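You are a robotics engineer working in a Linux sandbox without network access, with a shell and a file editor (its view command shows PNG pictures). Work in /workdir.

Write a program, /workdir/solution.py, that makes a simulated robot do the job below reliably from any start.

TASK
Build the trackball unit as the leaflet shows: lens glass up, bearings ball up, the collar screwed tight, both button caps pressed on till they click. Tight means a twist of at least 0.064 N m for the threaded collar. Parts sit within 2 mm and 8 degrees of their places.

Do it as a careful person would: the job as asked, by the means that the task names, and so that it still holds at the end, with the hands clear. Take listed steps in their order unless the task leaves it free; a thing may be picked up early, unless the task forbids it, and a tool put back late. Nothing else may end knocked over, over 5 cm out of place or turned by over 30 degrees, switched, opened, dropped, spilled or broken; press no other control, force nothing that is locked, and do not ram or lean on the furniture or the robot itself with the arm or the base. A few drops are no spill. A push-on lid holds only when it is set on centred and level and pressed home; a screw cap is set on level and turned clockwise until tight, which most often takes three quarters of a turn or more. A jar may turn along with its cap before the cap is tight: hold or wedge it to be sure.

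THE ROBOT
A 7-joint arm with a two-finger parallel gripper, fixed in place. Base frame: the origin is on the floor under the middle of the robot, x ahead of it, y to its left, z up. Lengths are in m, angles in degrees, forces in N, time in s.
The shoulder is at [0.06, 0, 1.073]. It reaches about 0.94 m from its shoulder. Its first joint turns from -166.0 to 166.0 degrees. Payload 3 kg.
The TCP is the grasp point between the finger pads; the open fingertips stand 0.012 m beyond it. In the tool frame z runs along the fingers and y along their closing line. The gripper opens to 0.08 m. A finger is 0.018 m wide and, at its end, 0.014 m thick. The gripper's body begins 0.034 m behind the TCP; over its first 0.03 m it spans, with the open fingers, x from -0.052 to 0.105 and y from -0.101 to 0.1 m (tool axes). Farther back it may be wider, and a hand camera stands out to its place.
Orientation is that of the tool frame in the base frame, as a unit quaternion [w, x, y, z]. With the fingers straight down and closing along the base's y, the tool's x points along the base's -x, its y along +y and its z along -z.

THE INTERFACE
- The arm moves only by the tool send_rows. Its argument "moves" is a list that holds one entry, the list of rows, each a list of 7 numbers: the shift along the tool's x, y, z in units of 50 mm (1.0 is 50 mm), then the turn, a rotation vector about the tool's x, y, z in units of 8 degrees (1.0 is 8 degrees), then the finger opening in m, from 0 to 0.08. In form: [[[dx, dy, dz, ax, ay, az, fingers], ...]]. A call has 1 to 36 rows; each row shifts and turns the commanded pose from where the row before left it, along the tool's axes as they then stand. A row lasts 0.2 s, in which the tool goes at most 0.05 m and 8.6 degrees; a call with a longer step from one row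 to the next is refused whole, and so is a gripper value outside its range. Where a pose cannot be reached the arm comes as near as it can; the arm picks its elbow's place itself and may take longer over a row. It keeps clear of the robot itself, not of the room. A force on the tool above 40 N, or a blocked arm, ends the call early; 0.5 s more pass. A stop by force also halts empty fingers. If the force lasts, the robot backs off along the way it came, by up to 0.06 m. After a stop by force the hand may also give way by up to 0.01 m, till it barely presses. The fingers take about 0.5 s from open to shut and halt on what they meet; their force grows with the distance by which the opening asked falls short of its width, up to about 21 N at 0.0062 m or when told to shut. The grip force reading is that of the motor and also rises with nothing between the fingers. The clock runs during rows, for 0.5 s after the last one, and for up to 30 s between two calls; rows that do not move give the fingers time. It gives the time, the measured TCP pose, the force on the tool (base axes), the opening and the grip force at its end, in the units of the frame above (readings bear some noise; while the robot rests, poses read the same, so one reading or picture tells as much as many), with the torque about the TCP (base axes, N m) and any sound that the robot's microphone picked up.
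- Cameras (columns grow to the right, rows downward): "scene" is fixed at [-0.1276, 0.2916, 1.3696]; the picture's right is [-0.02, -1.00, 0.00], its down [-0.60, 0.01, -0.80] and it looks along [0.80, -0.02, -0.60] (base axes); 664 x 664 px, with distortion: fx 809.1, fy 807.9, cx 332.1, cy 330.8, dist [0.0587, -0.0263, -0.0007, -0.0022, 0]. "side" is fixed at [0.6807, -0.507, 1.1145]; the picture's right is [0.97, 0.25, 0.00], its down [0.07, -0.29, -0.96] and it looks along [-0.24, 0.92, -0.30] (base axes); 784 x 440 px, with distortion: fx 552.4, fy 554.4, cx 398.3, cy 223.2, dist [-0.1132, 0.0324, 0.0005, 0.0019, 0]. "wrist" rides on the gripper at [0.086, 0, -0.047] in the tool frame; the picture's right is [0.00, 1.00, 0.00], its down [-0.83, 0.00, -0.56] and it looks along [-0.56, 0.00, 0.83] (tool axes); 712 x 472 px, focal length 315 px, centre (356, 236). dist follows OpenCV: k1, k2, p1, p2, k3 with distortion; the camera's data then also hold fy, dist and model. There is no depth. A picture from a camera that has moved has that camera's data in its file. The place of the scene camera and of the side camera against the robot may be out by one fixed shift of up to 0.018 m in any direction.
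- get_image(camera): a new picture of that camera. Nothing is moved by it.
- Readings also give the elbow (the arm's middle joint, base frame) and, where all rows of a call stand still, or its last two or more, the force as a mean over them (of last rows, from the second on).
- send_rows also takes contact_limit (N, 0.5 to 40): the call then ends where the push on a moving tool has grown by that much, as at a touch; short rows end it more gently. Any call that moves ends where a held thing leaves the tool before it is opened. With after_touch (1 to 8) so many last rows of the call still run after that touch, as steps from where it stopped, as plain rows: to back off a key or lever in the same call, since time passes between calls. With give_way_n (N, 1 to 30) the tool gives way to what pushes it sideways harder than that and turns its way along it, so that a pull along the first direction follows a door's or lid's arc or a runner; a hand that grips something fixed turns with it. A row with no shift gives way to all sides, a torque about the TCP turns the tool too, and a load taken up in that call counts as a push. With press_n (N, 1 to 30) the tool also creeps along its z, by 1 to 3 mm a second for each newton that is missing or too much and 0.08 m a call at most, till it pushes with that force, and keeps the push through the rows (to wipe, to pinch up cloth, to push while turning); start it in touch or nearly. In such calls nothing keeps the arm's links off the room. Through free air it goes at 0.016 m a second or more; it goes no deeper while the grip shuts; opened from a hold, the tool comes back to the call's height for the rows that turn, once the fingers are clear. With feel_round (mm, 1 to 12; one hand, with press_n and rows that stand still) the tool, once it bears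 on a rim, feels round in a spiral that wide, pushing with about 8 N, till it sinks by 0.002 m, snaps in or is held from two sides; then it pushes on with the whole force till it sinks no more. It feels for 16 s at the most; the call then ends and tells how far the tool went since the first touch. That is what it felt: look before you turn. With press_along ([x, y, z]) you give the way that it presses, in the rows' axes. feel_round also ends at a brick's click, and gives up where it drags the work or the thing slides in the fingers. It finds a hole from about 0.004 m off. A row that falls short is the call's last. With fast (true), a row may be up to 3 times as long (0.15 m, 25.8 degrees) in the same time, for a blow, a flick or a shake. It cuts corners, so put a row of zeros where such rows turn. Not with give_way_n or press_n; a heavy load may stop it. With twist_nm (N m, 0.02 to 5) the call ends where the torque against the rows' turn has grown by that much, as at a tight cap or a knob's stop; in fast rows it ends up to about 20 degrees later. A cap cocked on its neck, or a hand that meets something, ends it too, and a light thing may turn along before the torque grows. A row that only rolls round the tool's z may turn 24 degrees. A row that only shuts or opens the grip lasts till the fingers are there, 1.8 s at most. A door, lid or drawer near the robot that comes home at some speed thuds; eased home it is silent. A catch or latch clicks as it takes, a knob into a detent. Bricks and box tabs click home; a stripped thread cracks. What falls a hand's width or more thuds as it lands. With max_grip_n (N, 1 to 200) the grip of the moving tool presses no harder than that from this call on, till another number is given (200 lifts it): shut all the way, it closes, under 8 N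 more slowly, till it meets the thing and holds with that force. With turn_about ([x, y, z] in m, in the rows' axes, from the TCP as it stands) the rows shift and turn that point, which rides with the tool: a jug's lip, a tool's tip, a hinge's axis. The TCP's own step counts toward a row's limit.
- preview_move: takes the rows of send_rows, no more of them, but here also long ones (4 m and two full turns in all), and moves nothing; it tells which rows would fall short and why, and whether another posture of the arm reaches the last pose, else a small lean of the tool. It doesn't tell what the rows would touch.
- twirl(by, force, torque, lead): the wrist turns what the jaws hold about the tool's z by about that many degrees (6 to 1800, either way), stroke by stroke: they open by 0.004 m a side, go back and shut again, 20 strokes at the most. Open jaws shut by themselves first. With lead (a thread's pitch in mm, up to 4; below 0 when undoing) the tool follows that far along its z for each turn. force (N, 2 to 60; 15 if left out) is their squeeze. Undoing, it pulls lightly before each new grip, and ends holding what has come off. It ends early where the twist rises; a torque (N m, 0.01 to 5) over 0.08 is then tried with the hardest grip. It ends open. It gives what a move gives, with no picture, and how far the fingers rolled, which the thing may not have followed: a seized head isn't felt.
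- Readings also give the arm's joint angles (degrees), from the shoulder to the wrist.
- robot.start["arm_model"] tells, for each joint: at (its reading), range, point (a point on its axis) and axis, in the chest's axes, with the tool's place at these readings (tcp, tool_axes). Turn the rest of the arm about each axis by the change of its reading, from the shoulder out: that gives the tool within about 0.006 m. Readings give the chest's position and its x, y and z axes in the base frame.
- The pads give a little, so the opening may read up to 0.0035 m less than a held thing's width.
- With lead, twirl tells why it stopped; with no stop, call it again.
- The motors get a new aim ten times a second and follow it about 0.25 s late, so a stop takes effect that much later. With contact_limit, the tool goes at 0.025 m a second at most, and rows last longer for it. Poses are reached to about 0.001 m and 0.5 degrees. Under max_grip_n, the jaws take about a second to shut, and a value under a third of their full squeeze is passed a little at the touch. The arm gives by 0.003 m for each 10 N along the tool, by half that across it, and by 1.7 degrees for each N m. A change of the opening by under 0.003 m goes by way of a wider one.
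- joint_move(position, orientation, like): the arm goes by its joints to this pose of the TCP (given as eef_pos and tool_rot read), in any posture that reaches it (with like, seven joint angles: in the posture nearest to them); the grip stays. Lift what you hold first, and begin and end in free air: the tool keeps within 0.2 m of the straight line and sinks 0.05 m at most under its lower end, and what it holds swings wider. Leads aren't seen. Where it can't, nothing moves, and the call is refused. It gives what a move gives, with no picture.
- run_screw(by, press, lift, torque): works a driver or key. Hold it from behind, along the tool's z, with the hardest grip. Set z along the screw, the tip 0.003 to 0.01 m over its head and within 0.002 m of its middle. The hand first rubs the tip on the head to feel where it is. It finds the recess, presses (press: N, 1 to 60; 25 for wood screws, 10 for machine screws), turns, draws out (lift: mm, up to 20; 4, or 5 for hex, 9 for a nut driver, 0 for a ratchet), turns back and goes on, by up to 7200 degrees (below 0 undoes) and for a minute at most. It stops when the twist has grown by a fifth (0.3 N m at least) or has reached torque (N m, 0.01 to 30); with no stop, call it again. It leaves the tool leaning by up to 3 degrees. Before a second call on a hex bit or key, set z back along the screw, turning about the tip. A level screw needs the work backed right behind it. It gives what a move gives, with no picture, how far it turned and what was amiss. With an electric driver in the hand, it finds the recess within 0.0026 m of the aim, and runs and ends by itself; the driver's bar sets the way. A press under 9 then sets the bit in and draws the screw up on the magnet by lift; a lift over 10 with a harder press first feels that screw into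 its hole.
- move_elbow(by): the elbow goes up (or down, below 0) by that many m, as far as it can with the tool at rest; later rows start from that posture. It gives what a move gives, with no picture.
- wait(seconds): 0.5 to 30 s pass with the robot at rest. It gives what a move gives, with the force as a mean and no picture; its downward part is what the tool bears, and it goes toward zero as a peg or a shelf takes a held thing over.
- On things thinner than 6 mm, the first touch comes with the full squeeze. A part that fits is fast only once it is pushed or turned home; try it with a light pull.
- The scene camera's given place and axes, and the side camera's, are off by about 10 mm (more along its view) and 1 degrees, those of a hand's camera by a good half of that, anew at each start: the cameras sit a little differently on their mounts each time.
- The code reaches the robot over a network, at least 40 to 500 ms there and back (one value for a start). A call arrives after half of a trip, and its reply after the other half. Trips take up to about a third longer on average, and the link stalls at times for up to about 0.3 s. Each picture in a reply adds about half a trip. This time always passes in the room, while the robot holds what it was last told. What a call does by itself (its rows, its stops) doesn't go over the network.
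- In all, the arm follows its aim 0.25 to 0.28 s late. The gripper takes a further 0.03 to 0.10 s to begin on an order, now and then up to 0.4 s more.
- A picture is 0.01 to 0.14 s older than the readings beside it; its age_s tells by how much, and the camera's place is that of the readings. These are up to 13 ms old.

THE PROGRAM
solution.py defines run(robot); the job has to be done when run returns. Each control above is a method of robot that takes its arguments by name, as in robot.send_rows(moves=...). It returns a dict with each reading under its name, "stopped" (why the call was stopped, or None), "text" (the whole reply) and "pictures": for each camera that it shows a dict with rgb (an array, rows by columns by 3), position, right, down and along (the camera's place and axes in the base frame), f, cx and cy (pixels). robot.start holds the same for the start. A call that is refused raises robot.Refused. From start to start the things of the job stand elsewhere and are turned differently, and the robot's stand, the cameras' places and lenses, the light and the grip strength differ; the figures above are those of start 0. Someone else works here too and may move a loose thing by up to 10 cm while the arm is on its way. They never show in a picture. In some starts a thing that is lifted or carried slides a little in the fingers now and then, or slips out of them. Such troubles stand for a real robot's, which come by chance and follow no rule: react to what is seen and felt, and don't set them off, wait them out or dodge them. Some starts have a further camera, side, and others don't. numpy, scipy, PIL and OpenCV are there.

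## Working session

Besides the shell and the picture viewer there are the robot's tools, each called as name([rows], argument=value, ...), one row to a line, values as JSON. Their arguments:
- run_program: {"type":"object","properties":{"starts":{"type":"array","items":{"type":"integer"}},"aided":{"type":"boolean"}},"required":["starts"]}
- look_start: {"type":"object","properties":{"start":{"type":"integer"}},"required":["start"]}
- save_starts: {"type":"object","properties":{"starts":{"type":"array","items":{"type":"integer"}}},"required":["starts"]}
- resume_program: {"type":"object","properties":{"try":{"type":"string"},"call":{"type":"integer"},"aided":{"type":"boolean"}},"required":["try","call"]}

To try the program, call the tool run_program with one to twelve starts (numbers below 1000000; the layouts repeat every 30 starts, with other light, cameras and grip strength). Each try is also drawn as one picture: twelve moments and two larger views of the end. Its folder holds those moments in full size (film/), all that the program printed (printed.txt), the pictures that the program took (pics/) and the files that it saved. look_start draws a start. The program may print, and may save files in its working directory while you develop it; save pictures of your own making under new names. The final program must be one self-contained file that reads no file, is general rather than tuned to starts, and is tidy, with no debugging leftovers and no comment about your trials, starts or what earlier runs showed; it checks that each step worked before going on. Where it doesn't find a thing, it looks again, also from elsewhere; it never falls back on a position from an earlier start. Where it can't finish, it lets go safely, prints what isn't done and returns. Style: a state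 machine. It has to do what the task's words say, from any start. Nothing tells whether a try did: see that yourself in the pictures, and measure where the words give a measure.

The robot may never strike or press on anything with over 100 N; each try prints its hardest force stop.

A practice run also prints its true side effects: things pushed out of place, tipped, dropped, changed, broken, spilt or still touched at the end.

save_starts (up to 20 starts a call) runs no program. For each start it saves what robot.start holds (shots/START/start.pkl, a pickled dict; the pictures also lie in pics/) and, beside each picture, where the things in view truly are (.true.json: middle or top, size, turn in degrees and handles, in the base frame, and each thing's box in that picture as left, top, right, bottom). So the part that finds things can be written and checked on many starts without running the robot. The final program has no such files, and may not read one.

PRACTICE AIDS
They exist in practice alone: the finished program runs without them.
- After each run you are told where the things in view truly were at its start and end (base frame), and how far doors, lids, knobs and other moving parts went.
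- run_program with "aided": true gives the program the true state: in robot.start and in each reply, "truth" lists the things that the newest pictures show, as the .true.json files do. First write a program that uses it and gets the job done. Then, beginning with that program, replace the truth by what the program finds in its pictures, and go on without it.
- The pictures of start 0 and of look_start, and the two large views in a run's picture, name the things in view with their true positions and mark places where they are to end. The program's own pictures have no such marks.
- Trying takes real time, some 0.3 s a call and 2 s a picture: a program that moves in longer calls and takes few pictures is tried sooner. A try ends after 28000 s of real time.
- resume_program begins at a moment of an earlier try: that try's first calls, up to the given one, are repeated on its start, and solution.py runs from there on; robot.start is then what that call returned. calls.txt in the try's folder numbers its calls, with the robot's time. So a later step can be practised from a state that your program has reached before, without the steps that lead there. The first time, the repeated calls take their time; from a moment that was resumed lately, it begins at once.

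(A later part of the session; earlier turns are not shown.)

```bash
cd /workdir; cat > tmp/lg.sh <<'E'
#!/bin/bash
# lg.sh RUN [pattern to drop]
for f in /workdir/runs/$1*/dev.log; do echo "== $f"; grep -v -E "${2:->>|refit| take }" $f | sed -E 's/, / /g; s/stopped in row ([0-9]+): /r\1 /; s/; the commanded pose.*//' | cut -c1-170; done
E
chmod +x tmp/lg.sh; tmp/lg.sh 018
```

```text
== /workdir/runs/018_start0/dev.log
38 insert:board0  check_load [0.38 0.1 9.23] [-0.24 -0.15] -90.16 s 0.94 w 43.00
40 insert:board0 lowered -6.34 True
42 insert:board0  check_load [0.19 0.14 9.35] [0.01 -0.15] -90.08 s 0.94 w 43.00
44 insert:board0 lowered -6.22 True
46 insert:board0  check_load [0.1 0.16 9.41] [0.1 -0.15] -90.04 s 0.95 w 43.00
48 insert:board0 lowered -0.06 False
51 release:board0 foot [0.04 0.18 0.0] -0.09 0.61
51 release:board0 seen [-0.15 -0.11 -0.44] 0.90 0.63 0.81
64 insert:carrier1  check_load [-0.07 0.28 15.09] [-0.05 -0.32] 0.45 s 0.80 w 43.60
66 insert:carrier1 lowered 0.21 True
69 release:carrier1 foot [-0.11 -0.4 0.0] -0.03 0.83
69 release:carrier1 seen [0.31 0.37 0.27] 0.07 0.08 0.94
82 insert:lens2  check_load [-1.3 0.0 17.43] [0.13 0.12] -133.92 s 0.92 w 11.20
83 insert:lens2 peck [-0.71 0.26 2.46] [-0.39 -0.29 -0.06]
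84 insert:lens2  deeper [-0.81 0.06 4.46] [-0.02 0.4 0.08]
87 release:lens2 foot [-0.15 0.67 0.0] 0.11 0.72
87 release:lens2 seen [-0.36 -0.04 -0.36] 0.79 0.04 0.93
100 insert:bearing3  check_load [-2.8 0.02 17.22] [0.71 0.02] 36.79 s 0.56 w 9.20
101 insert:bearing3 peck [-0.3 0.05 0.87] [-0.13 -0.1 -0.04]
102 insert:bearing3  deeper [-0.48 0.07 4.27] [0.32 0.09 0.04]
105 release:bearing3 foot [0.3 -0.59 0.0] -0.04 0.72
105 release:bearing3 seen [-0.34 0.0 -1.2] 0.55 0.03 0.67
119 insert:bearing4  check_load [-3.37 -0.03 19.25] [3.44 0.35] 163.99 s 0.60 w 8.80
120 insert:bearing4 peck [-0.36 0.85 1.02] [-0.01 0.1 -0.21]
121 insert:bearing4  deeper [-0.66 1.19 1.2] [1.36 -1.62 -6.12]
123 insert:bearing4 peck [-1.03 0.26 1.08] [-0.2 0.03 -0.81]
124 insert:bearing4  deeper [-1.38 0.51 1.36] [0.86 -1.19 -6.22]
126 insert:bearing4 peck [0.01 -0.06 1.34] [0.49 -0.15 -1.68]
128 insert:bearing4 peck [-0.07 -0.02 1.14] [0.59 0.14 -1.06]
129 insert:bearing4  deeper [-0.36 0.09 1.32] [1.25 -1.17 -6.74]
131 insert:bearing4 peck [-0.68 0.11 1.3] [0.17 -0.05 -0.51]
132 insert:bearing4  deeper [-1.08 0.49 1.58] [0.79 -1.39 -6.02]
134 insert:bearing4 peck [-0.29 0.28 1.42] [-0.68 -0.15 -1.25]
135 insert:bearing4  deeper [-0.6 0.61 1.61] [1.22 -1.62 -6.78]
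137 insert:bearing4 peck [-1.12 -0.68 1.57] [0.22 -0.2 -0.55]
138 insert:bearing4  deeper [-1.49 -0.22 1.85] [0.58 -1.47 -5.9]
141 insert:bearing4  check_load [-2.27 -0.02 18.97] [-5.53 0.35] 163.92 s 0.67 w 8.80
142 insert:bearing4 peck [-0.81 -0.44 1.27] [-0.76 0.17 -1.47]
143 insert:bearing4  deeper [-1.02 -0.53 5.11] [-3.18 -0.24 -1.12]
146 release:bearing4 foot [-0.25 0.43 0.0] -0.01 0.74
146 release:bearing4 seen [0.01 0.09 4.89] 0.41 -0.03 0.50
146 release:bearing4 TROUBLE the bearing does not sit right
153 examine_foot:bearing4 foot [0.12 -0.09 0.0] 0.03 0.92
153 examine_foot:bearing4 seen [0.02 0.03 8.14] 0.02 0.00 0.28
231 insert:bearing4  check_load [-2.5 0.04 15.97] [-0.39 -0.12] 152.80 s 0.45 w 9.30
232 insert:bearing4 peck [-1.4 0.04 -0.61] [0.31 -1.61 -14.85]
234 insert:bearing4 peck [-0.07 0.14 -1.12] [1.19 -1.24 -9.33]
236 insert:bearing4 peck [0.3 -0.01 -1.02] [1.92 -1.22 -9.16]
238 insert:bearing4 peck [0.84 -0.01 -1.02] [0.16 -0.14 -6.73]
240 insert:bearing4 peck [0.08 0.51 -1.02] [-0.1 -0.1 -6.69]
242 insert:bearing4 peck [0.72 0.47 -1.02] [0.5 -0.61 -5.7]
244 insert:bearing4 peck [0.06 -0.88 -1.32] [0.93 -0.56 -5.51]
247 insert:bearing4 TROUBLE the bearing is not in the fingers as it should be
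249 put_aside:bearing4 TROUBLE the bearing is not in the fingers as it should be
251 put_aside:bearing4 TROUBLE the bearing is not in the fingers as it should be
253 put_aside:bearing4 TROUBLE the bearing is not in the fingers as it should be
253 put_aside:bearing4 END real=524
== /workdir/runs/018_start31/dev.log
30 place_foot:board0 TROUBLE the fingers did not get the foot
37 examine_foot:board0 foot [-0.04 -0.21 0.0] 0.00 0.90
42 pick:board0 TROUBLE the board cannot be gripped where it is
49 examine_foot:board0 foot [0.12 0.11 0.0] -0.01 0.89
53 pick:board0 TROUBLE the board cannot be gripped where it is
60 examine_foot:board0 foot [0.04 0.01 0.0] -0.04 0.90
64 pick:board0 TROUBLE the board cannot be gripped where it is
71 examine_foot:board0 foot [-0.05 -0.15 0.0] 0.03 0.86
76 pick:board0 TROUBLE the board cannot be gripped where it is
76 pick:board0 END real=190
```

```bash
cd /workdir && wc -l src/*.py && cat src/00_head.py src/05_shapes.py src/10_arm.py
```

```text
  107 src/00_head.py
  183 src/05_shapes.py
  103 src/10_arm.py
  151 src/20_view.py
  120 src/25_fit.py
  254 src/30_find.py
  180 src/40_world.py
  198 src/50_plan.py
  142 src/60_hand.py
  297 src/70_task.py
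   22 src/dev_survey.py
   75 src/dev_tail.py
 1832 total
"""Builds the trackball unit that the leaflet shows.

Lengths are in millimetres and angles in degrees; only class Arm and class View talk in metres.
"""
import itertools
from dataclasses import dataclass, field, replace
from functools import cached_property

import cv2
import numpy as np
from scipy import ndimage
from scipy.optimize import least_squares
from scipy.spatial.transform import Rotation

UP = np.array([0.0, 0.0, 1.0])
SHOULDER = np.array([60.0, 0.0, 1073.0])
NOMINAL_TABLE = 740.0


class Trouble(Exception):
    """A step did not work; the state machine looks again and decides what to do."""


# ---------------------------------------------------------------- geometry

def rot_z(angle):
    c, s = np.cos(np.radians(angle)), np.sin(np.radians(angle))
    return np.array([[c, -s, 0], [s, c, 0], [0, 0, 1]])


def rot_y(angle):
    c, s = np.cos(np.radians(angle)), np.sin(np.radians(angle))
    return np.array([[c, 0, s], [0, 1, 0], [-s, 0, c]])


def polar(radius, angle, z=0.0):
    return rot_z(angle) @ [radius, 0, z]


def bearing_of(vector):
    return np.degrees(np.arctan2(vector[1], vector[0]))


def azimuth(point):
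    return bearing_of(point - SHOULDER)


def around_robot(radius, angle, z):
    return SHOULDER * [1, 1, 0] + polar(radius, angle, z)


def wrap(angle, low=-180.0, period=360.0):
    return (angle - low) % period + low


def flat(vector):
    """Horizontal length."""
    return np.hypot(vector[..., 0], vector[..., 1])


@dataclass(frozen=True)
class Pose:
    """A tool pose: fingers down, turned by yaw, the camera's side lifted by pitch."""
    p: np.ndarray
    yaw: float
    pitch: float = 0.0

    @property
    def R(self):
        return rot_z(self.yaw) @ np.diag([-1.0, 1.0, -1.0]) @ rot_y(self.pitch)

    def shifted(self, by):
        return replace(self, p=self.p + by)

    def at_height(self, z):
        return replace(self, p=np.array([self.p[0], self.p[1], z]))

    def turned(self, angle, pivot):
        return Pose(pivot + rot_z(angle) @ (self.p - pivot), self.yaw + angle, self.pitch)

    def unwound(self):
        """The same pose with its yaw in the range that the last joint covers."""
        ahead = azimuth(self.p)
        return replace(self, yaw=ahead + wrap(self.yaw - ahead, -135))

    def towards(self, other, share):
        return Pose(self.p + share * (other.p - self.p), self.yaw + share * (other.yaw - self.yaw),
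                    self.pitch + share * (other.pitch - self.pitch))

    def steps_to(self, other, shift, turn):
        count = max(np.linalg.norm(other.p - self.p) / shift,
                    np.hypot(other.yaw - self.yaw, other.pitch - self.pitch) / turn, 1)
        count = int(np.ceil(count - 1e-6))
        return [self.towards(other, (i + 1) / count) for i in range(count)]

    def spare_reach(self):
        """How much farther the arm could stretch; negative where the pose is out of reach."""
        if not -108 <= self.yaw - azimuth(self.p) <= 198:
            return -100.0
        along = self.R[:, 2]
        flange = self.p - 207 * along
        outward = flange - SHOULDER
        outward -= along * (outward @ along)
        wrist = flange - 88 * outward / np.linalg.norm(outward)
        return 719 - np.linalg.norm(wrist - SHOULDER)


# ---------------------------------------------------------------- shapes

def circle(radius, z, at=(0, 0), count=36):
    angles = np.arange(count) * 2 * np.pi / count
    return np.c_[at[0] + radius * np.cos(angles), at[1] + radius * np.sin(angles), np.full(count, z)]


def lathe(*profile, at=(0, 0)):
    """Points of a body of revolution with these (radius, z) rings."""
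    return np.vstack([circle(radius, z, at) for radius, z in profile])


def sphere(radius, z):
    return lathe(*[(radius * np.cos(a), z + radius * np.sin(a)) for a in np.radians(np.arange(-85, 90, 10))])


def slab(half_x, half_y, corner, *profile):
    """Points of a rounded rectangle with these (inset, z) rings."""
    rings = []
    for inset, z in profile:
        arc = circle(corner - inset, z)
        rings.append(arc + np.sign(arc.round(6)) * [half_x - corner, half_y - corner, 0])
    return np.vstack(rings)


def box(x, y, z):
    return np.array(list(itertools.product(x, y, z)), float)


def finger_bodies(opening):
    """Convex pieces of the two fingers in the tool frame."""
    inner = opening / 2
    tip = box((-9, 9), (inner - 1, inner + 14.5), (12, -8))
    shank = np.vstack([box((-9, 9), (inner + 3, inner + 16), (10,)),
                       box((-10.5, 10.5), (inner + 9, inner + 27), (-40,))])
    return [piece * [1, side, 1] for piece in (tip, shank) for side in (1, -1)]


# Edge contrasts: weights on red, green and blue by which the inside exceeds the outside.
BRIGHT = np.array([0.3, 0.6, 0.1])
DARK = -BRIGHT
WARM = np.array([1.0, 0.0, -1.0])
BRASS = np.array([0.4, 0.0, -1.0])
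RED = np.array([0.3, -0.9, -0.1])
COLD = np.array([-0.7, -0.3, 0.0])


@dataclass(eq=False)
class Kind:
    """A sort of thing, with its origin in the middle of its underside."""
    name: str
    bodies: list            # convex pieces that it is made of
    outline: list           # (convex piece, contrast) pairs whose edges show: the body, then marks on top
    colour: object = None   # test on (level, redness, blueness)
    count: int = 1

    @cached_property
    def points(self):
        return np.vstack(self.bodies)

    @cached_property
    def height(self):
        return self.points[:, 2].max()

    @cached_property
    def half(self):
        return self.points[:, :2].max(0)

    @cached_property
    def prisms(self):
        """Its pieces as upright prisms with round corners: (middle, half size, corner radius)."""
        prisms = []
        for body in self.bodies:
            middle, half = (body.max(0) + body.min(0)) / 2, np.ptp(body, axis=0) / 2
            corner = (half[:2].sum() - abs(body - middle)[:, :2].sum(1).max()) / (2 - np.sqrt(2))
            prisms.append((middle, half, min(corner, *half[:2])))
        return prisms


def simple_kind(name, body, contrast, colour, marks=(), count=1):
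    return Kind(name, [body], [(body, contrast), *marks], colour, count)


PINS = [polar(17.5, angle) for angle in (30, 150)]
POCKETS = [polar(13, angle) for angle in (90, 210, 330)]
SWITCHES = [polar(47, angle) for angle in (0, 180)]
PLATE_TOP, BOSS_TOP, PIN_TOP, TRAY_FLOOR, BOARD_STAND = 16.0, 24.0, 35.0, 4.0, 13.0

PLATE = slab(64, 38, 16, (0.5, 1), (0, 3), (0, 14), (1.5, PLATE_TOP))
HOUSINGS = [box((-3.83, 3.83), (-9.83, 9.83), (PLATE_TOP, 22.2)) + at for at in SWITCHES]
PLUNGERS = [box((-1.47, 1.47), (-6.97, -3.03), (22.5, 23.0)) + at for at in SWITCHES]
FOOT = Kind("foot", [PLATE, *HOUSINGS, lathe((22, PLATE_TOP), (22, BOSS_TOP)),
                     *[lathe((2, BOSS_TOP), (2, PIN_TOP), at=at) for at in PINS]],
            [(PLATE, DARK), *[(body, DARK) for body in HOUSINGS], *[(body, BRIGHT) for body in PLUNGERS]])
TRAY = Kind("tray", [slab(90, 75, 7, (0, 1), (0, 13))], [(slab(90, 75, 7, (1.5, 12.5)), BRIGHT)])
STAND = Kind("board stand", [lathe((16, 0), (16, BOARD_STAND - TRAY_FLOOR))], [])
LEAFLET_LEAN = np.tan(np.radians(30))
LEAFLET_FACE = np.array([[x, y, z] for x in (-210, 210) for y, z in ((2, 3.5), (150, 260))], float)
LEAFLET = Kind("leaflet", [np.vstack([LEAFLET_FACE, box((-210, 210), (-1, 196), (0,))])], [(LEAFLET_FACE, BRIGHT)])

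BOARD = simple_kind("board", lathe((22, 0), (22, 1.6)), COLD,
                    lambda level, red, blue: (blue > 0.3) & (red < -0.1),
                    [(circle(3.3, 1.6, at), WARM) for at in PINS])
CARRIER = simple_kind("carrier", lathe((22, 0), (22, 14)), WARM,
                      lambda level, red, blue: (abs(blue + 0.2) < 0.1) & (abs(red - 0.09) < 0.08) & (level > 0.4),
                      [(circle(6.11, 14), DARK), *[(circle(5.11, 14, at), DARK) for at in POCKETS],
                       *[(circle(2.18, 14, at), DARK) for at in PINS]])
LENS = simple_kind("lens", lathe((5.7, 0), (5.9, 1), (5.9, 13)), DARK,
                   lambda level, red, blue: (level < 0.36) | ((red < -0.15) & (red > -0.5) & (blue < 0.25)),
                   [(circle(4.27, 13), BRIGHT)])
BEARING = Kind("bearing", [np.vstack([lathe((5, 0), (5, 11.5)), sphere(3, 13)])],
               [(lathe((4.65, 0), (4.9, 1), (4.9, 11.2), (3.5, 12.8)), BRASS),
                (lathe((2.95, 12.55), (2.7, 13.9), (1.9, 15), (0.7, 15.6)), -WARM)],
               lambda level, red, blue: (blue < -0.27) & (abs(red - 0.18) < 0.17), count=3)
BALL = Kind("ball", [sphere(17, 17)], [(sphere(16.7, 17), RED)], lambda level, red, blue: (red > 0.6) & (blue > -0.25))
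COLLAR = simple_kind("collar", lathe((27, 0), (27.1, 30), (26.3, 36), (23.9, 44), (19.4, 52)), COLD,
                     lambda level, red, blue: (red < -0.45) & (blue < 0.27))
CAP_BODY = slab(9.85, 19.8, 4.1, (0, 0), (0, 10.5), (0.4, 11.4), (1.3, 11.85))
ORANGE_CAP = simple_kind("orange cap", CAP_BODY, WARM, lambda level, red, blue: (red > 0.4) & (blue < -0.3))
WHITE_CAP = simple_kind("white cap", CAP_BODY, 4 * WARM + 0.3 * BRIGHT,
                        lambda level, red, blue: (level > 1.15) & (abs(blue + 0.055) < 0.045) & (abs(red - 0.04) < 0.04),
                        [(slab(9.85, 19.8, 4.1, (0.3, 11.2)), BRIGHT)])
PARTS = (BOARD, COLLAR, BALL, CARRIER, ORANGE_CAP, WHITE_CAP, BEARING, LENS)
CAPS, SMALL, KEYED = (ORANGE_CAP, WHITE_CAP), (LENS, BEARING), (BOARD, CARRIER, ORANGE_CAP, WHITE_CAP)


@dataclass(eq=False)
class Thing:
    kind: Kind
    p: np.ndarray
    R: np.ndarray = field(default_factory=lambda: np.eye(3))
    score: float = 0.0
    sunk: float = -np.inf   # level below which it is out of sight

    @property
    def yaw(self):
        return bearing_of(self.R[:, 0])

    @property
    def tilt(self):
        return np.degrees(np.arccos(np.clip(self.R[2, 2], -1, 1)))

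    @property
    def middle(self):
        return self.at(UP * self.kind.height / 2)

    @property
    def bottom(self):
        return self.at(self.kind.points)[:, 2].min()

    @property
    def top(self):
        return self.at(self.kind.points)[:, 2].max()

    @property
    def bodies(self):
        return [self.at(body) for body in self.kind.bodies]

    def at(self, local):
        return local @ self.R.T + self.p

    def local(self, points):
        return (points - self.p) @ self.R

    def within(self, origin, axes):
        """This thing as seen from a frame."""
        return replace(self, p=(self.p - origin) @ axes, R=axes.T @ self.R)

    def carried(self, origin, axes):
        """The reverse of within."""
        return replace(self, p=origin + axes @ self.p, R=axes @ self.R)

    def moved(self, shift=0.0, turn=np.eye(3)):
        """Shifted, and turned about its middle."""
        return replace(self, p=self.middle + shift + turn @ (self.p - self.middle), R=turn @ self.R)


def resting(kind, xy, floor, R):
    """A thing with its middle over xy that rests on this level."""
    thing = Thing(kind, np.zeros(3), R)
    return thing.moved(np.array([*(xy[:2] - thing.middle[:2]), floor - thing.bottom]))


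# ---------------------------------------------------------------- the arm

class Arm:
    """Sends rows and keeps track of the pose that the arm was last told to take."""

    def __init__(self, robot):
        self.robot = robot
        self.reply = robot.start
        self.opening = 80.0
        self.squeeze = 200
        self.clicked = False
        self.aim = self.measured()
        self.aim_axes = self.axes

    @property
    def p(self):
        return 1000 * np.array(self.reply["eef_pos"])

    @property
    def axes(self):
        w, x, y, z = self.reply["tool_rot"]
        return Rotation.from_quat([x, y, z, w]).as_matrix()

    @property
    def width(self):
        return 1000 * self.reply["grip_width"]

    @property
    def force(self):
        return np.array(self.reply.get("mean force", self.reply["wrist_force"]))

    @property
    def twist(self):
        """The torque against a clockwise turn, in N m."""
        return self.reply["wrist_torque"][2]

    def measured(self):
        axes = self.axes
        yaw = bearing_of(axes[:, 1]) - 90
        return Pose(self.p, yaw, np.degrees(np.arctan2(axes[2, 0], -axes[2, 2]))).unwound()

    def send(self, rows, **options):
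        """Runs the rows; returns why they were stopped, or None."""
        for first in range(0, len(rows), 36):
            batch = [[float(value) for value in row] for row in rows[first:first + 36]]
            self.reply = self.robot.send_rows(moves=[batch], max_grip_n=self.squeeze, **options)
            self.clicked |= any(word in str(self.reply.get("heard")) for word in ("snap", "click"))
            if self.reply["stopped"]:
                return self.reply["stopped"]
        return None

    def move(self, *poses, shift=40, turn=8, rest=0, **options):
        """Goes through the poses in straight lines; returns why it was stopped, or None."""
        rows = []
        for goal in poses:
            for pose in self.aim.steps_to(goal, shift, turn):
                step = self.aim_axes.T @ (pose.p - self.aim.p) / 50
                twist = Rotation.from_matrix(self.aim_axes.T @ pose.R).as_rotvec(degrees=True) / 8
                rows.append([*step, *twist, self.opening / 1000])
                self.aim, self.aim_axes = pose, pose.R
        stopped = self.send(rows + [[0] * 6 + [self.opening / 1000]] * rest, **options)
        if stopped:
            self.aim_here()
        return stopped

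    def glide(self, *poses, **options):
        """A move that should meet nothing."""
        stopped = self.move(*poses, **options)
        if stopped:
            raise Trouble(stopped)

    def roll(self, angle, pace, **options):
        """Turns about the tool's own axis, clockwise as seen from above; returns why it was stopped, or None."""
        count = int(np.ceil(abs(angle) / pace))
        stopped = self.send([[0, 0, 0, 0, 0, angle / count / 8, self.opening / 1000]] * count, **options) if count else None
        self.aim_here()
        return stopped

    def aim_here(self):
        self.aim, self.aim_axes = self.measured(), self.axes

    def settle(self, goal, within):
        """Comes down onto a pose, and again with the miss allowed for, until it is hit closely."""
        miss = np.zeros(3)
        for _ in range(5):
            self.glide(goal.shifted(2.5 * UP - miss), goal.shifted(-miss), rest=1)
            if flat(self.p - goal.p) < within:
                return
            miss += 0.7 * (self.p - goal.p)

    def lower(self, z, limit):
        """Goes straight down to z, or until it touches something; returns whether it touched."""
        return bool(self.move(self.aim.shifted(UP * (z - self.p[2])), shift=2.5, contact_limit=limit))

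    def rise_to(self, z):
        self.glide(self.aim.shifted(UP * max(0, z - self.p[2])), shift=8, rest=2)

    def grip(self, opening, squeeze=None):
        self.opening = float(np.clip(opening, 0, 80))
        self.squeeze = squeeze or self.squeeze
        self.send([[0] * 6 + [self.opening / 1000]])
```

```bash
cd /workdir && cat src/20_view.py src/25_fit.py
```

```text
# ---------------------------------------------------------------- the hand camera

CAMERA_PLACE = np.array([85.8, 0.0, -47.2])
CAMERA_AXES = rot_y(-34.234) @ rot_z(90)
MOUNT_SPREAD = np.array([6, 6, 8, 0.7, 0.7, 0.7])


@dataclass
class Optics:
    """What all pictures of the hand camera share."""
    mount: np.ndarray = field(default_factory=lambda: np.zeros(6))  # error of its seat: shift, turn
    table_colour: np.ndarray = field(default_factory=lambda: np.full(3, 128.0))


class View:
    """A picture of the hand camera."""

    def __init__(self, picture, optics, opening):
        self.rgb = np.ascontiguousarray(picture["rgb"])
        self.focal = picture["f"]
        self.centre = np.array([picture["cx"], picture["cy"]])
        self.given_place = 1000 * np.asarray(picture["position"], float)
        self.given_axes = Rotation.from_matrix(
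            np.array([picture["right"], picture["down"], picture["along"]]).T).as_matrix()
        self.tool_axes = self.given_axes @ CAMERA_AXES.T
        self.tcp = self.given_place - self.tool_axes @ CAMERA_PLACE
        self.optics = optics
        self.opening = opening
        self.masks = {}

    @cached_property
    def tone(self):
        """The picture with the table's colour scaled to 1."""
        return (self.rgb / self.optics.table_colour).astype(np.float32)

    @cached_property
    def linear(self):
        return self.tone ** 2.2

    @cached_property
    def colours(self):
        """Brightness, and how much redder and bluer than the table each pixel is."""
        red, green, blue = cv2.split(cv2.GaussianBlur(self.tone, (0, 0), 0.7) + 0.02)
        return green, np.log(red / green), np.log(blue / green)

    def mask_of(self, kind):
        if kind not in self.masks:
            self.masks[kind] = kind.colour(*self.colours)
        return self.masks[kind]

    def camera(self, mount=None):
        mount = self.optics.mount if mount is None else mount
        turn = cv2.Rodrigues(np.radians(mount[3:]))[0]
        return self.given_place + self.given_axes @ mount[:3], self.given_axes @ turn

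    def project(self, points, mount=None):
        place, axes = self.camera(mount)
        local = (points - place) @ axes
        return local[..., :2] / np.maximum(local[..., 2:], 1.0) * self.focal + self.centre

    def rays(self, pixels, mount=None):
        place, axes = self.camera(mount)
        local = (np.asarray(pixels, float) - self.centre) / self.focal
        rays = np.concatenate([local, np.ones_like(local[..., :1])], -1) @ axes.T
        return place, rays / np.linalg.norm(rays, axis=-1, keepdims=True)

    def on_level(self, pixels, z):
        place, rays = self.rays(pixels)
        return place + rays * ((z - place[2]) / np.minimum(rays[..., 2:], -0.02))

    def cover(self, bodies, grow=0):
        """Mask of the pixels that these convex bodies cover."""
        mask = np.zeros(self.rgb.shape[:2], np.uint8)
        place, axes = self.camera()
        for points in bodies:
            points = points[(points - place) @ axes[:, 2] > 5]
            if len(points) > 2:
                hull = cv2.convexHull(np.clip(self.project(points), -4000, 4000).astype(np.float32))
                cv2.fillConvexPoly(mask, np.round(hull * 8).astype(np.int32), 1, shift=3)
        if grow:
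            mask = cv2.dilate(mask, np.ones((2 * grow + 1, 2 * grow + 1), np.uint8))
        return mask > 0

    def open_pixels(self, bodies=()):
        """Mask of the pixels that neither the fingers nor these bodies hide."""
        fingers = [part @ self.tool_axes.T + self.tcp for part in finger_bodies(self.opening)]
        mask = ~self.cover([*fingers, *bodies], grow=2)
        mask[:2] = mask[-2:] = mask[:, :2] = mask[:, -2:] = False
        return mask


def sample(image, pixels, smooth=cv2.INTER_LINEAR):
    """The image at these pixel positions; zero outside it."""
    grid = pixels.reshape(len(pixels), -1, 2).astype(np.float32)
    values = cv2.remap(image.astype(np.float32, copy=False), grid[..., 0], grid[..., 1], smooth)
    return values.reshape(pixels.shape[:-1] + image.shape[2:])


def matched_features(views):
    """Pixel pairs that show the same spot: (first view, second view, pixels, pixels)."""
    sift = cv2.SIFT_create(1500, contrastThreshold=0.02, enable_precise_upscale=True)
    found = []
    for view in views:
        grey = cv2.cvtColor(view.rgb, cv2.COLOR_RGB2GRAY)
        points, codes = sift.detectAndCompute(grey, None)
        found.append((np.array([point.pt for point in points]), codes))
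    pairs = []
    for i, j in itertools.combinations(range(len(views)), 2):
        if min(len(found[i][0]), len(found[j][0])) < 2:
            continue
        best = [(a.queryIdx, a.trainIdx) for a, b in cv2.BFMatcher().knnMatch(found[i][1], found[j][1], k=2)
                if a.distance < 0.75 * b.distance]
        if best:
            first, second = np.array(best).T
            pairs.append((views[i], views[j], found[i][0][first], found[j][0][second]))
    return pairs


def triangulate(pairs, mount):
    """The points where the paired rays meet, their miss in pixels, and which of them can be real."""
    points, misses, real = [], [], []
    for first, second, pixels_a, pixels_b in pairs:
        (from_a, a), (from_b, b) = first.rays(pixels_a, mount), second.rays(pixels_b, mount)
        normal = np.cross(a, b)
        square = np.maximum((normal ** 2).sum(1), 1e-9)
        along_a = (np.cross(from_b - from_a, b) * normal).sum(1) / square
        along_b = (np.cross(from_b - from_a, a) * normal).sum(1) / square
        points.append((from_a + a * along_a[:, None] + from_b + b * along_b[:, None]) / 2)
        gap = normal @ (from_b - from_a) / np.sqrt(square)
        misses.append(gap * first.focal / np.hypot(along_a, along_b))
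        real.append((square > 0.01) & (np.minimum(along_a, along_b) > 140) & (np.maximum(along_a, along_b) < 900))
    return np.vstack(points), np.concatenate(misses), np.concatenate(real)


def calibrate_on_features(views, mount):
    """Sets mount so that the views agree; returns the spots of the scene that they agree on."""
    pairs = matched_features(views)
    if not pairs:
        return np.zeros((0, 3))
    for tolerance in (25, 8, 3, 1.5):
        _, miss, real = triangulate(pairs, mount)
        used = real & (abs(miss) < tolerance)

        def residuals(trial):
            return np.r_[triangulate(pairs, trial)[1][used], 0.4 * trial / MOUNT_SPREAD]

        mount[:] = least_squares(residuals, mount, loss="cauchy", f_scale=tolerance / 4).x
    points, miss, real = triangulate(pairs, mount)
    return points[real & (abs(miss) < 1)]


# ---------------------------------------------------------------- fitting outlines to edges

def silhouette(view, body, spacing):
    """Points along the outline of a convex body, with their outward normals in the picture."""
    pixels = view.project(body)
    first = cv2.convexHull(pixels.astype(np.float32), returnPoints=False).ravel()
    second = np.roll(first, -1)
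    sides = pixels[second] - pixels[first]
    lengths = np.maximum(np.linalg.norm(sides, axis=1), 1e-9)
    ends = np.cumsum(lengths)
    count = int(np.clip(ends[-1] / spacing, 12, 160))
    marks = (np.arange(count) + 0.5) * ends[-1] / count
    side = np.searchsorted(ends, marks)
    back = ((ends[side] - marks) / lengths[side])[:, None]
    normals = np.c_[sides[:, 1], -sides[:, 0]] / lengths[:, None]
    normals *= np.sign((normals * (pixels[first] - pixels[first].mean(0))).sum(1))[:, None]
    return body[first[side]] * back + body[second[side]] * (1 - back), normals[side]


def nearest_edges(view, pixels, normals, contrast, reach):
    """How far along each normal the edge lies, and how clear it is (0 to 1)."""
    steps = np.arange(-reach - 1, reach + 1.01, 0.25)
    line = pixels[:, None] + steps[:, None] * normals[:, None]
    beside = 0.7 * normals[:, None, ::-1] * [1, -1]
    profile = sum(sample(view.linear, line + k * beside, cv2.INTER_CUBIC) for k in (-1, 0, 1)) / 3
    slope = -4 * ndimage.gaussian_filter1d((profile * contrast[:, None]).sum(2), 2.5, axis=1, order=1)
    clarity = slope / (ndimage.gaussian_filter1d(profile.mean(2), 4, axis=1) + 0.03)
    peaks = (slope >= np.roll(slope, 1, 1)) & (slope >= np.roll(slope, -1, 1))
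    peaks[:, :3] = peaks[:, -3:] = False
    merit = peaks * np.sqrt(np.maximum(clarity, 0) * np.maximum(slope, 0)) * np.exp(-0.8 * (steps / reach) ** 2)
    rows, best = np.arange(len(pixels)), np.clip(merit.argmax(1), 1, len(steps) - 2)
    before, peak, after = (slope[rows, best + k] for k in (-1, 0, 1))
    offsets = steps[best] + np.clip((before - after) / np.minimum(before - 2 * peak + after, -1e-9) / 8, -0.25, 0.25)
    return offsets, (merit[rows, best] > 0) * np.clip(clarity[rows, best] / 0.08 - 0.25, 0, 1)


def edge_evidence(view, thing, visible, reach):
    """Visible outline points of a thing: (points, normals, offsets of the edges, their clarity)."""
    top_shows = (view.given_place - thing.middle) @ thing.R[:, 2] > 10
    found = [(*silhouette(view, thing.at(body), 2.5), contrast)
             for body, contrast in thing.kind.outline[:None if top_shows else 1]]
    points, normals = (np.vstack([entry[k] for entry in found]) for k in (0, 1))
    contrast = np.vstack([np.tile(entry[2], (len(entry[0]), 1)) for entry in found])
    pixels = view.project(points)
    shown = (sample(visible, pixels) > 0.99) & (points[:, 2] > thing.sunk)
    if not shown.any():
        return np.zeros((0, 3)), np.zeros((0, 2)), np.zeros(0), np.zeros(0)
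    return points[shown], normals[shown], *nearest_edges(view, pixels[shown], normals[shown], contrast[shown], reach)


def freedoms(shifts=(), turns=()):
    """Ways in which a thing may differ from its guess, each as long as it is likely to go."""
    return np.array([[*shift, 0, 0, 0] for shift in shifts] + [[0, 0, 0, *turn] for turn in turns], float)


ON_LEVEL = freedoms([(20, 0, 0), (0, 20, 0)], [(0, 0, 20)])
UPRIGHT = freedoms(20 * np.eye(3), [(0, 0, 20)])
ANYHOW = freedoms(20 * np.eye(3), 20 * np.eye(3))


def displaced(thing, motion):
    return thing.moved(motion[:3], cv2.Rodrigues(np.radians(motion[3:]))[0])


def edge_equations(view, thing, visible, reach, ways, with_mount=False):
    """Linear equations that pull the outline onto its edges, with robust weights."""
    points, normals, offsets, clarity = edge_evidence(view, thing, visible, reach)
    pixels = view.project(points)
    columns = [view.project(points + 1e-3 * (way[:3] + np.cross(np.radians(way[3:]), points - thing.middle)))
               for way in ways]
    if with_mount:
        columns += [view.project(points, view.optics.mount + 1e-3 * way) for way in np.diag(MOUNT_SPREAD)]
    slopes = np.array([((column - pixels) * normals).sum(1) * 1e3 for column in columns]).T
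    return slopes, offsets, clarity


def robust_step(slopes, offsets, clarity, gone, scale):
    """Least-squares step that discounts stray edges; gone is how far the unknowns are from their guess."""
    step = np.zeros(len(gone))
    for width in (3 * scale, scale, scale, scale):
        weights = clarity / (1 + ((offsets - slopes @ step) / width) ** 2)
        step = np.linalg.solve((slopes.T * weights) @ slopes + np.eye(len(gone)), (slopes.T * weights) @ offsets - gone)
    return step


def fit(views, guess, ways=ON_LEVEL, reaches=(5, 3, 2, 2), hidden_by=()):
    """Moves a thing until its outline lies on the edges; its score is the share that then does."""
    masks = [view.open_pixels(hidden_by) for view in views]
    thing, gone = guess, np.zeros(len(ways))
    for reach in reaches:
        equations = [edge_equations(view, thing, mask, reach, ways) for view, mask in zip(views, masks)]
        gone = gone + robust_step(*map(np.concatenate, zip(*equations)), gone, max(0.3, reach / 6))
        thing = displaced(guess, gone @ ways)
    evidence = [edge_evidence(view, thing, mask, 2)[2:] for view, mask in zip(views, masks)]
    offsets, clarity = map(np.concatenate, zip(*evidence))
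    return replace(thing, score=(clarity * np.exp(-(offsets / 0.9) ** 2)).sum() / max(len(offsets), 12))


def best_fit(views, guesses, **options):
    return max((fit(views, guess, **options) for guess in guesses), key=lambda thing: thing.score)


def calibrate_on_edges(views, things, hidden_by):
    """Refines the camera's seat together with these upright things; returns the things."""
    mount, things, size = views[0].optics.mount, list(things), len(UPRIGHT)
    for reach in (5, 4, 3, 2, 2, 2):
        equations = []
        for view, (k, thing) in itertools.product(views, enumerate(things)):
            mask = view.open_pixels(hidden_by(view, thing))
            slopes, offsets, clarity = edge_equations(view, thing, mask, reach, UPRIGHT, with_mount=True)
            wide = np.zeros((len(slopes), size * len(things) + 6))
            wide[:, size * k:size * (k + 1)], wide[:, -6:] = slopes[:, :size], slopes[:, size:]
            equations.append((wide, offsets, clarity))
        gone = np.r_[np.zeros(size * len(things)), mount / MOUNT_SPREAD]
        step = robust_step(*map(np.concatenate, zip(*equations)), gone, max(0.3, reach / 6))
        things = [displaced(thing, way @ UPRIGHT) for thing, way in zip(things, step[:-6].reshape(-1, size))]
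        mount += step[-6:] * MOUNT_SPREAD
    return things
```

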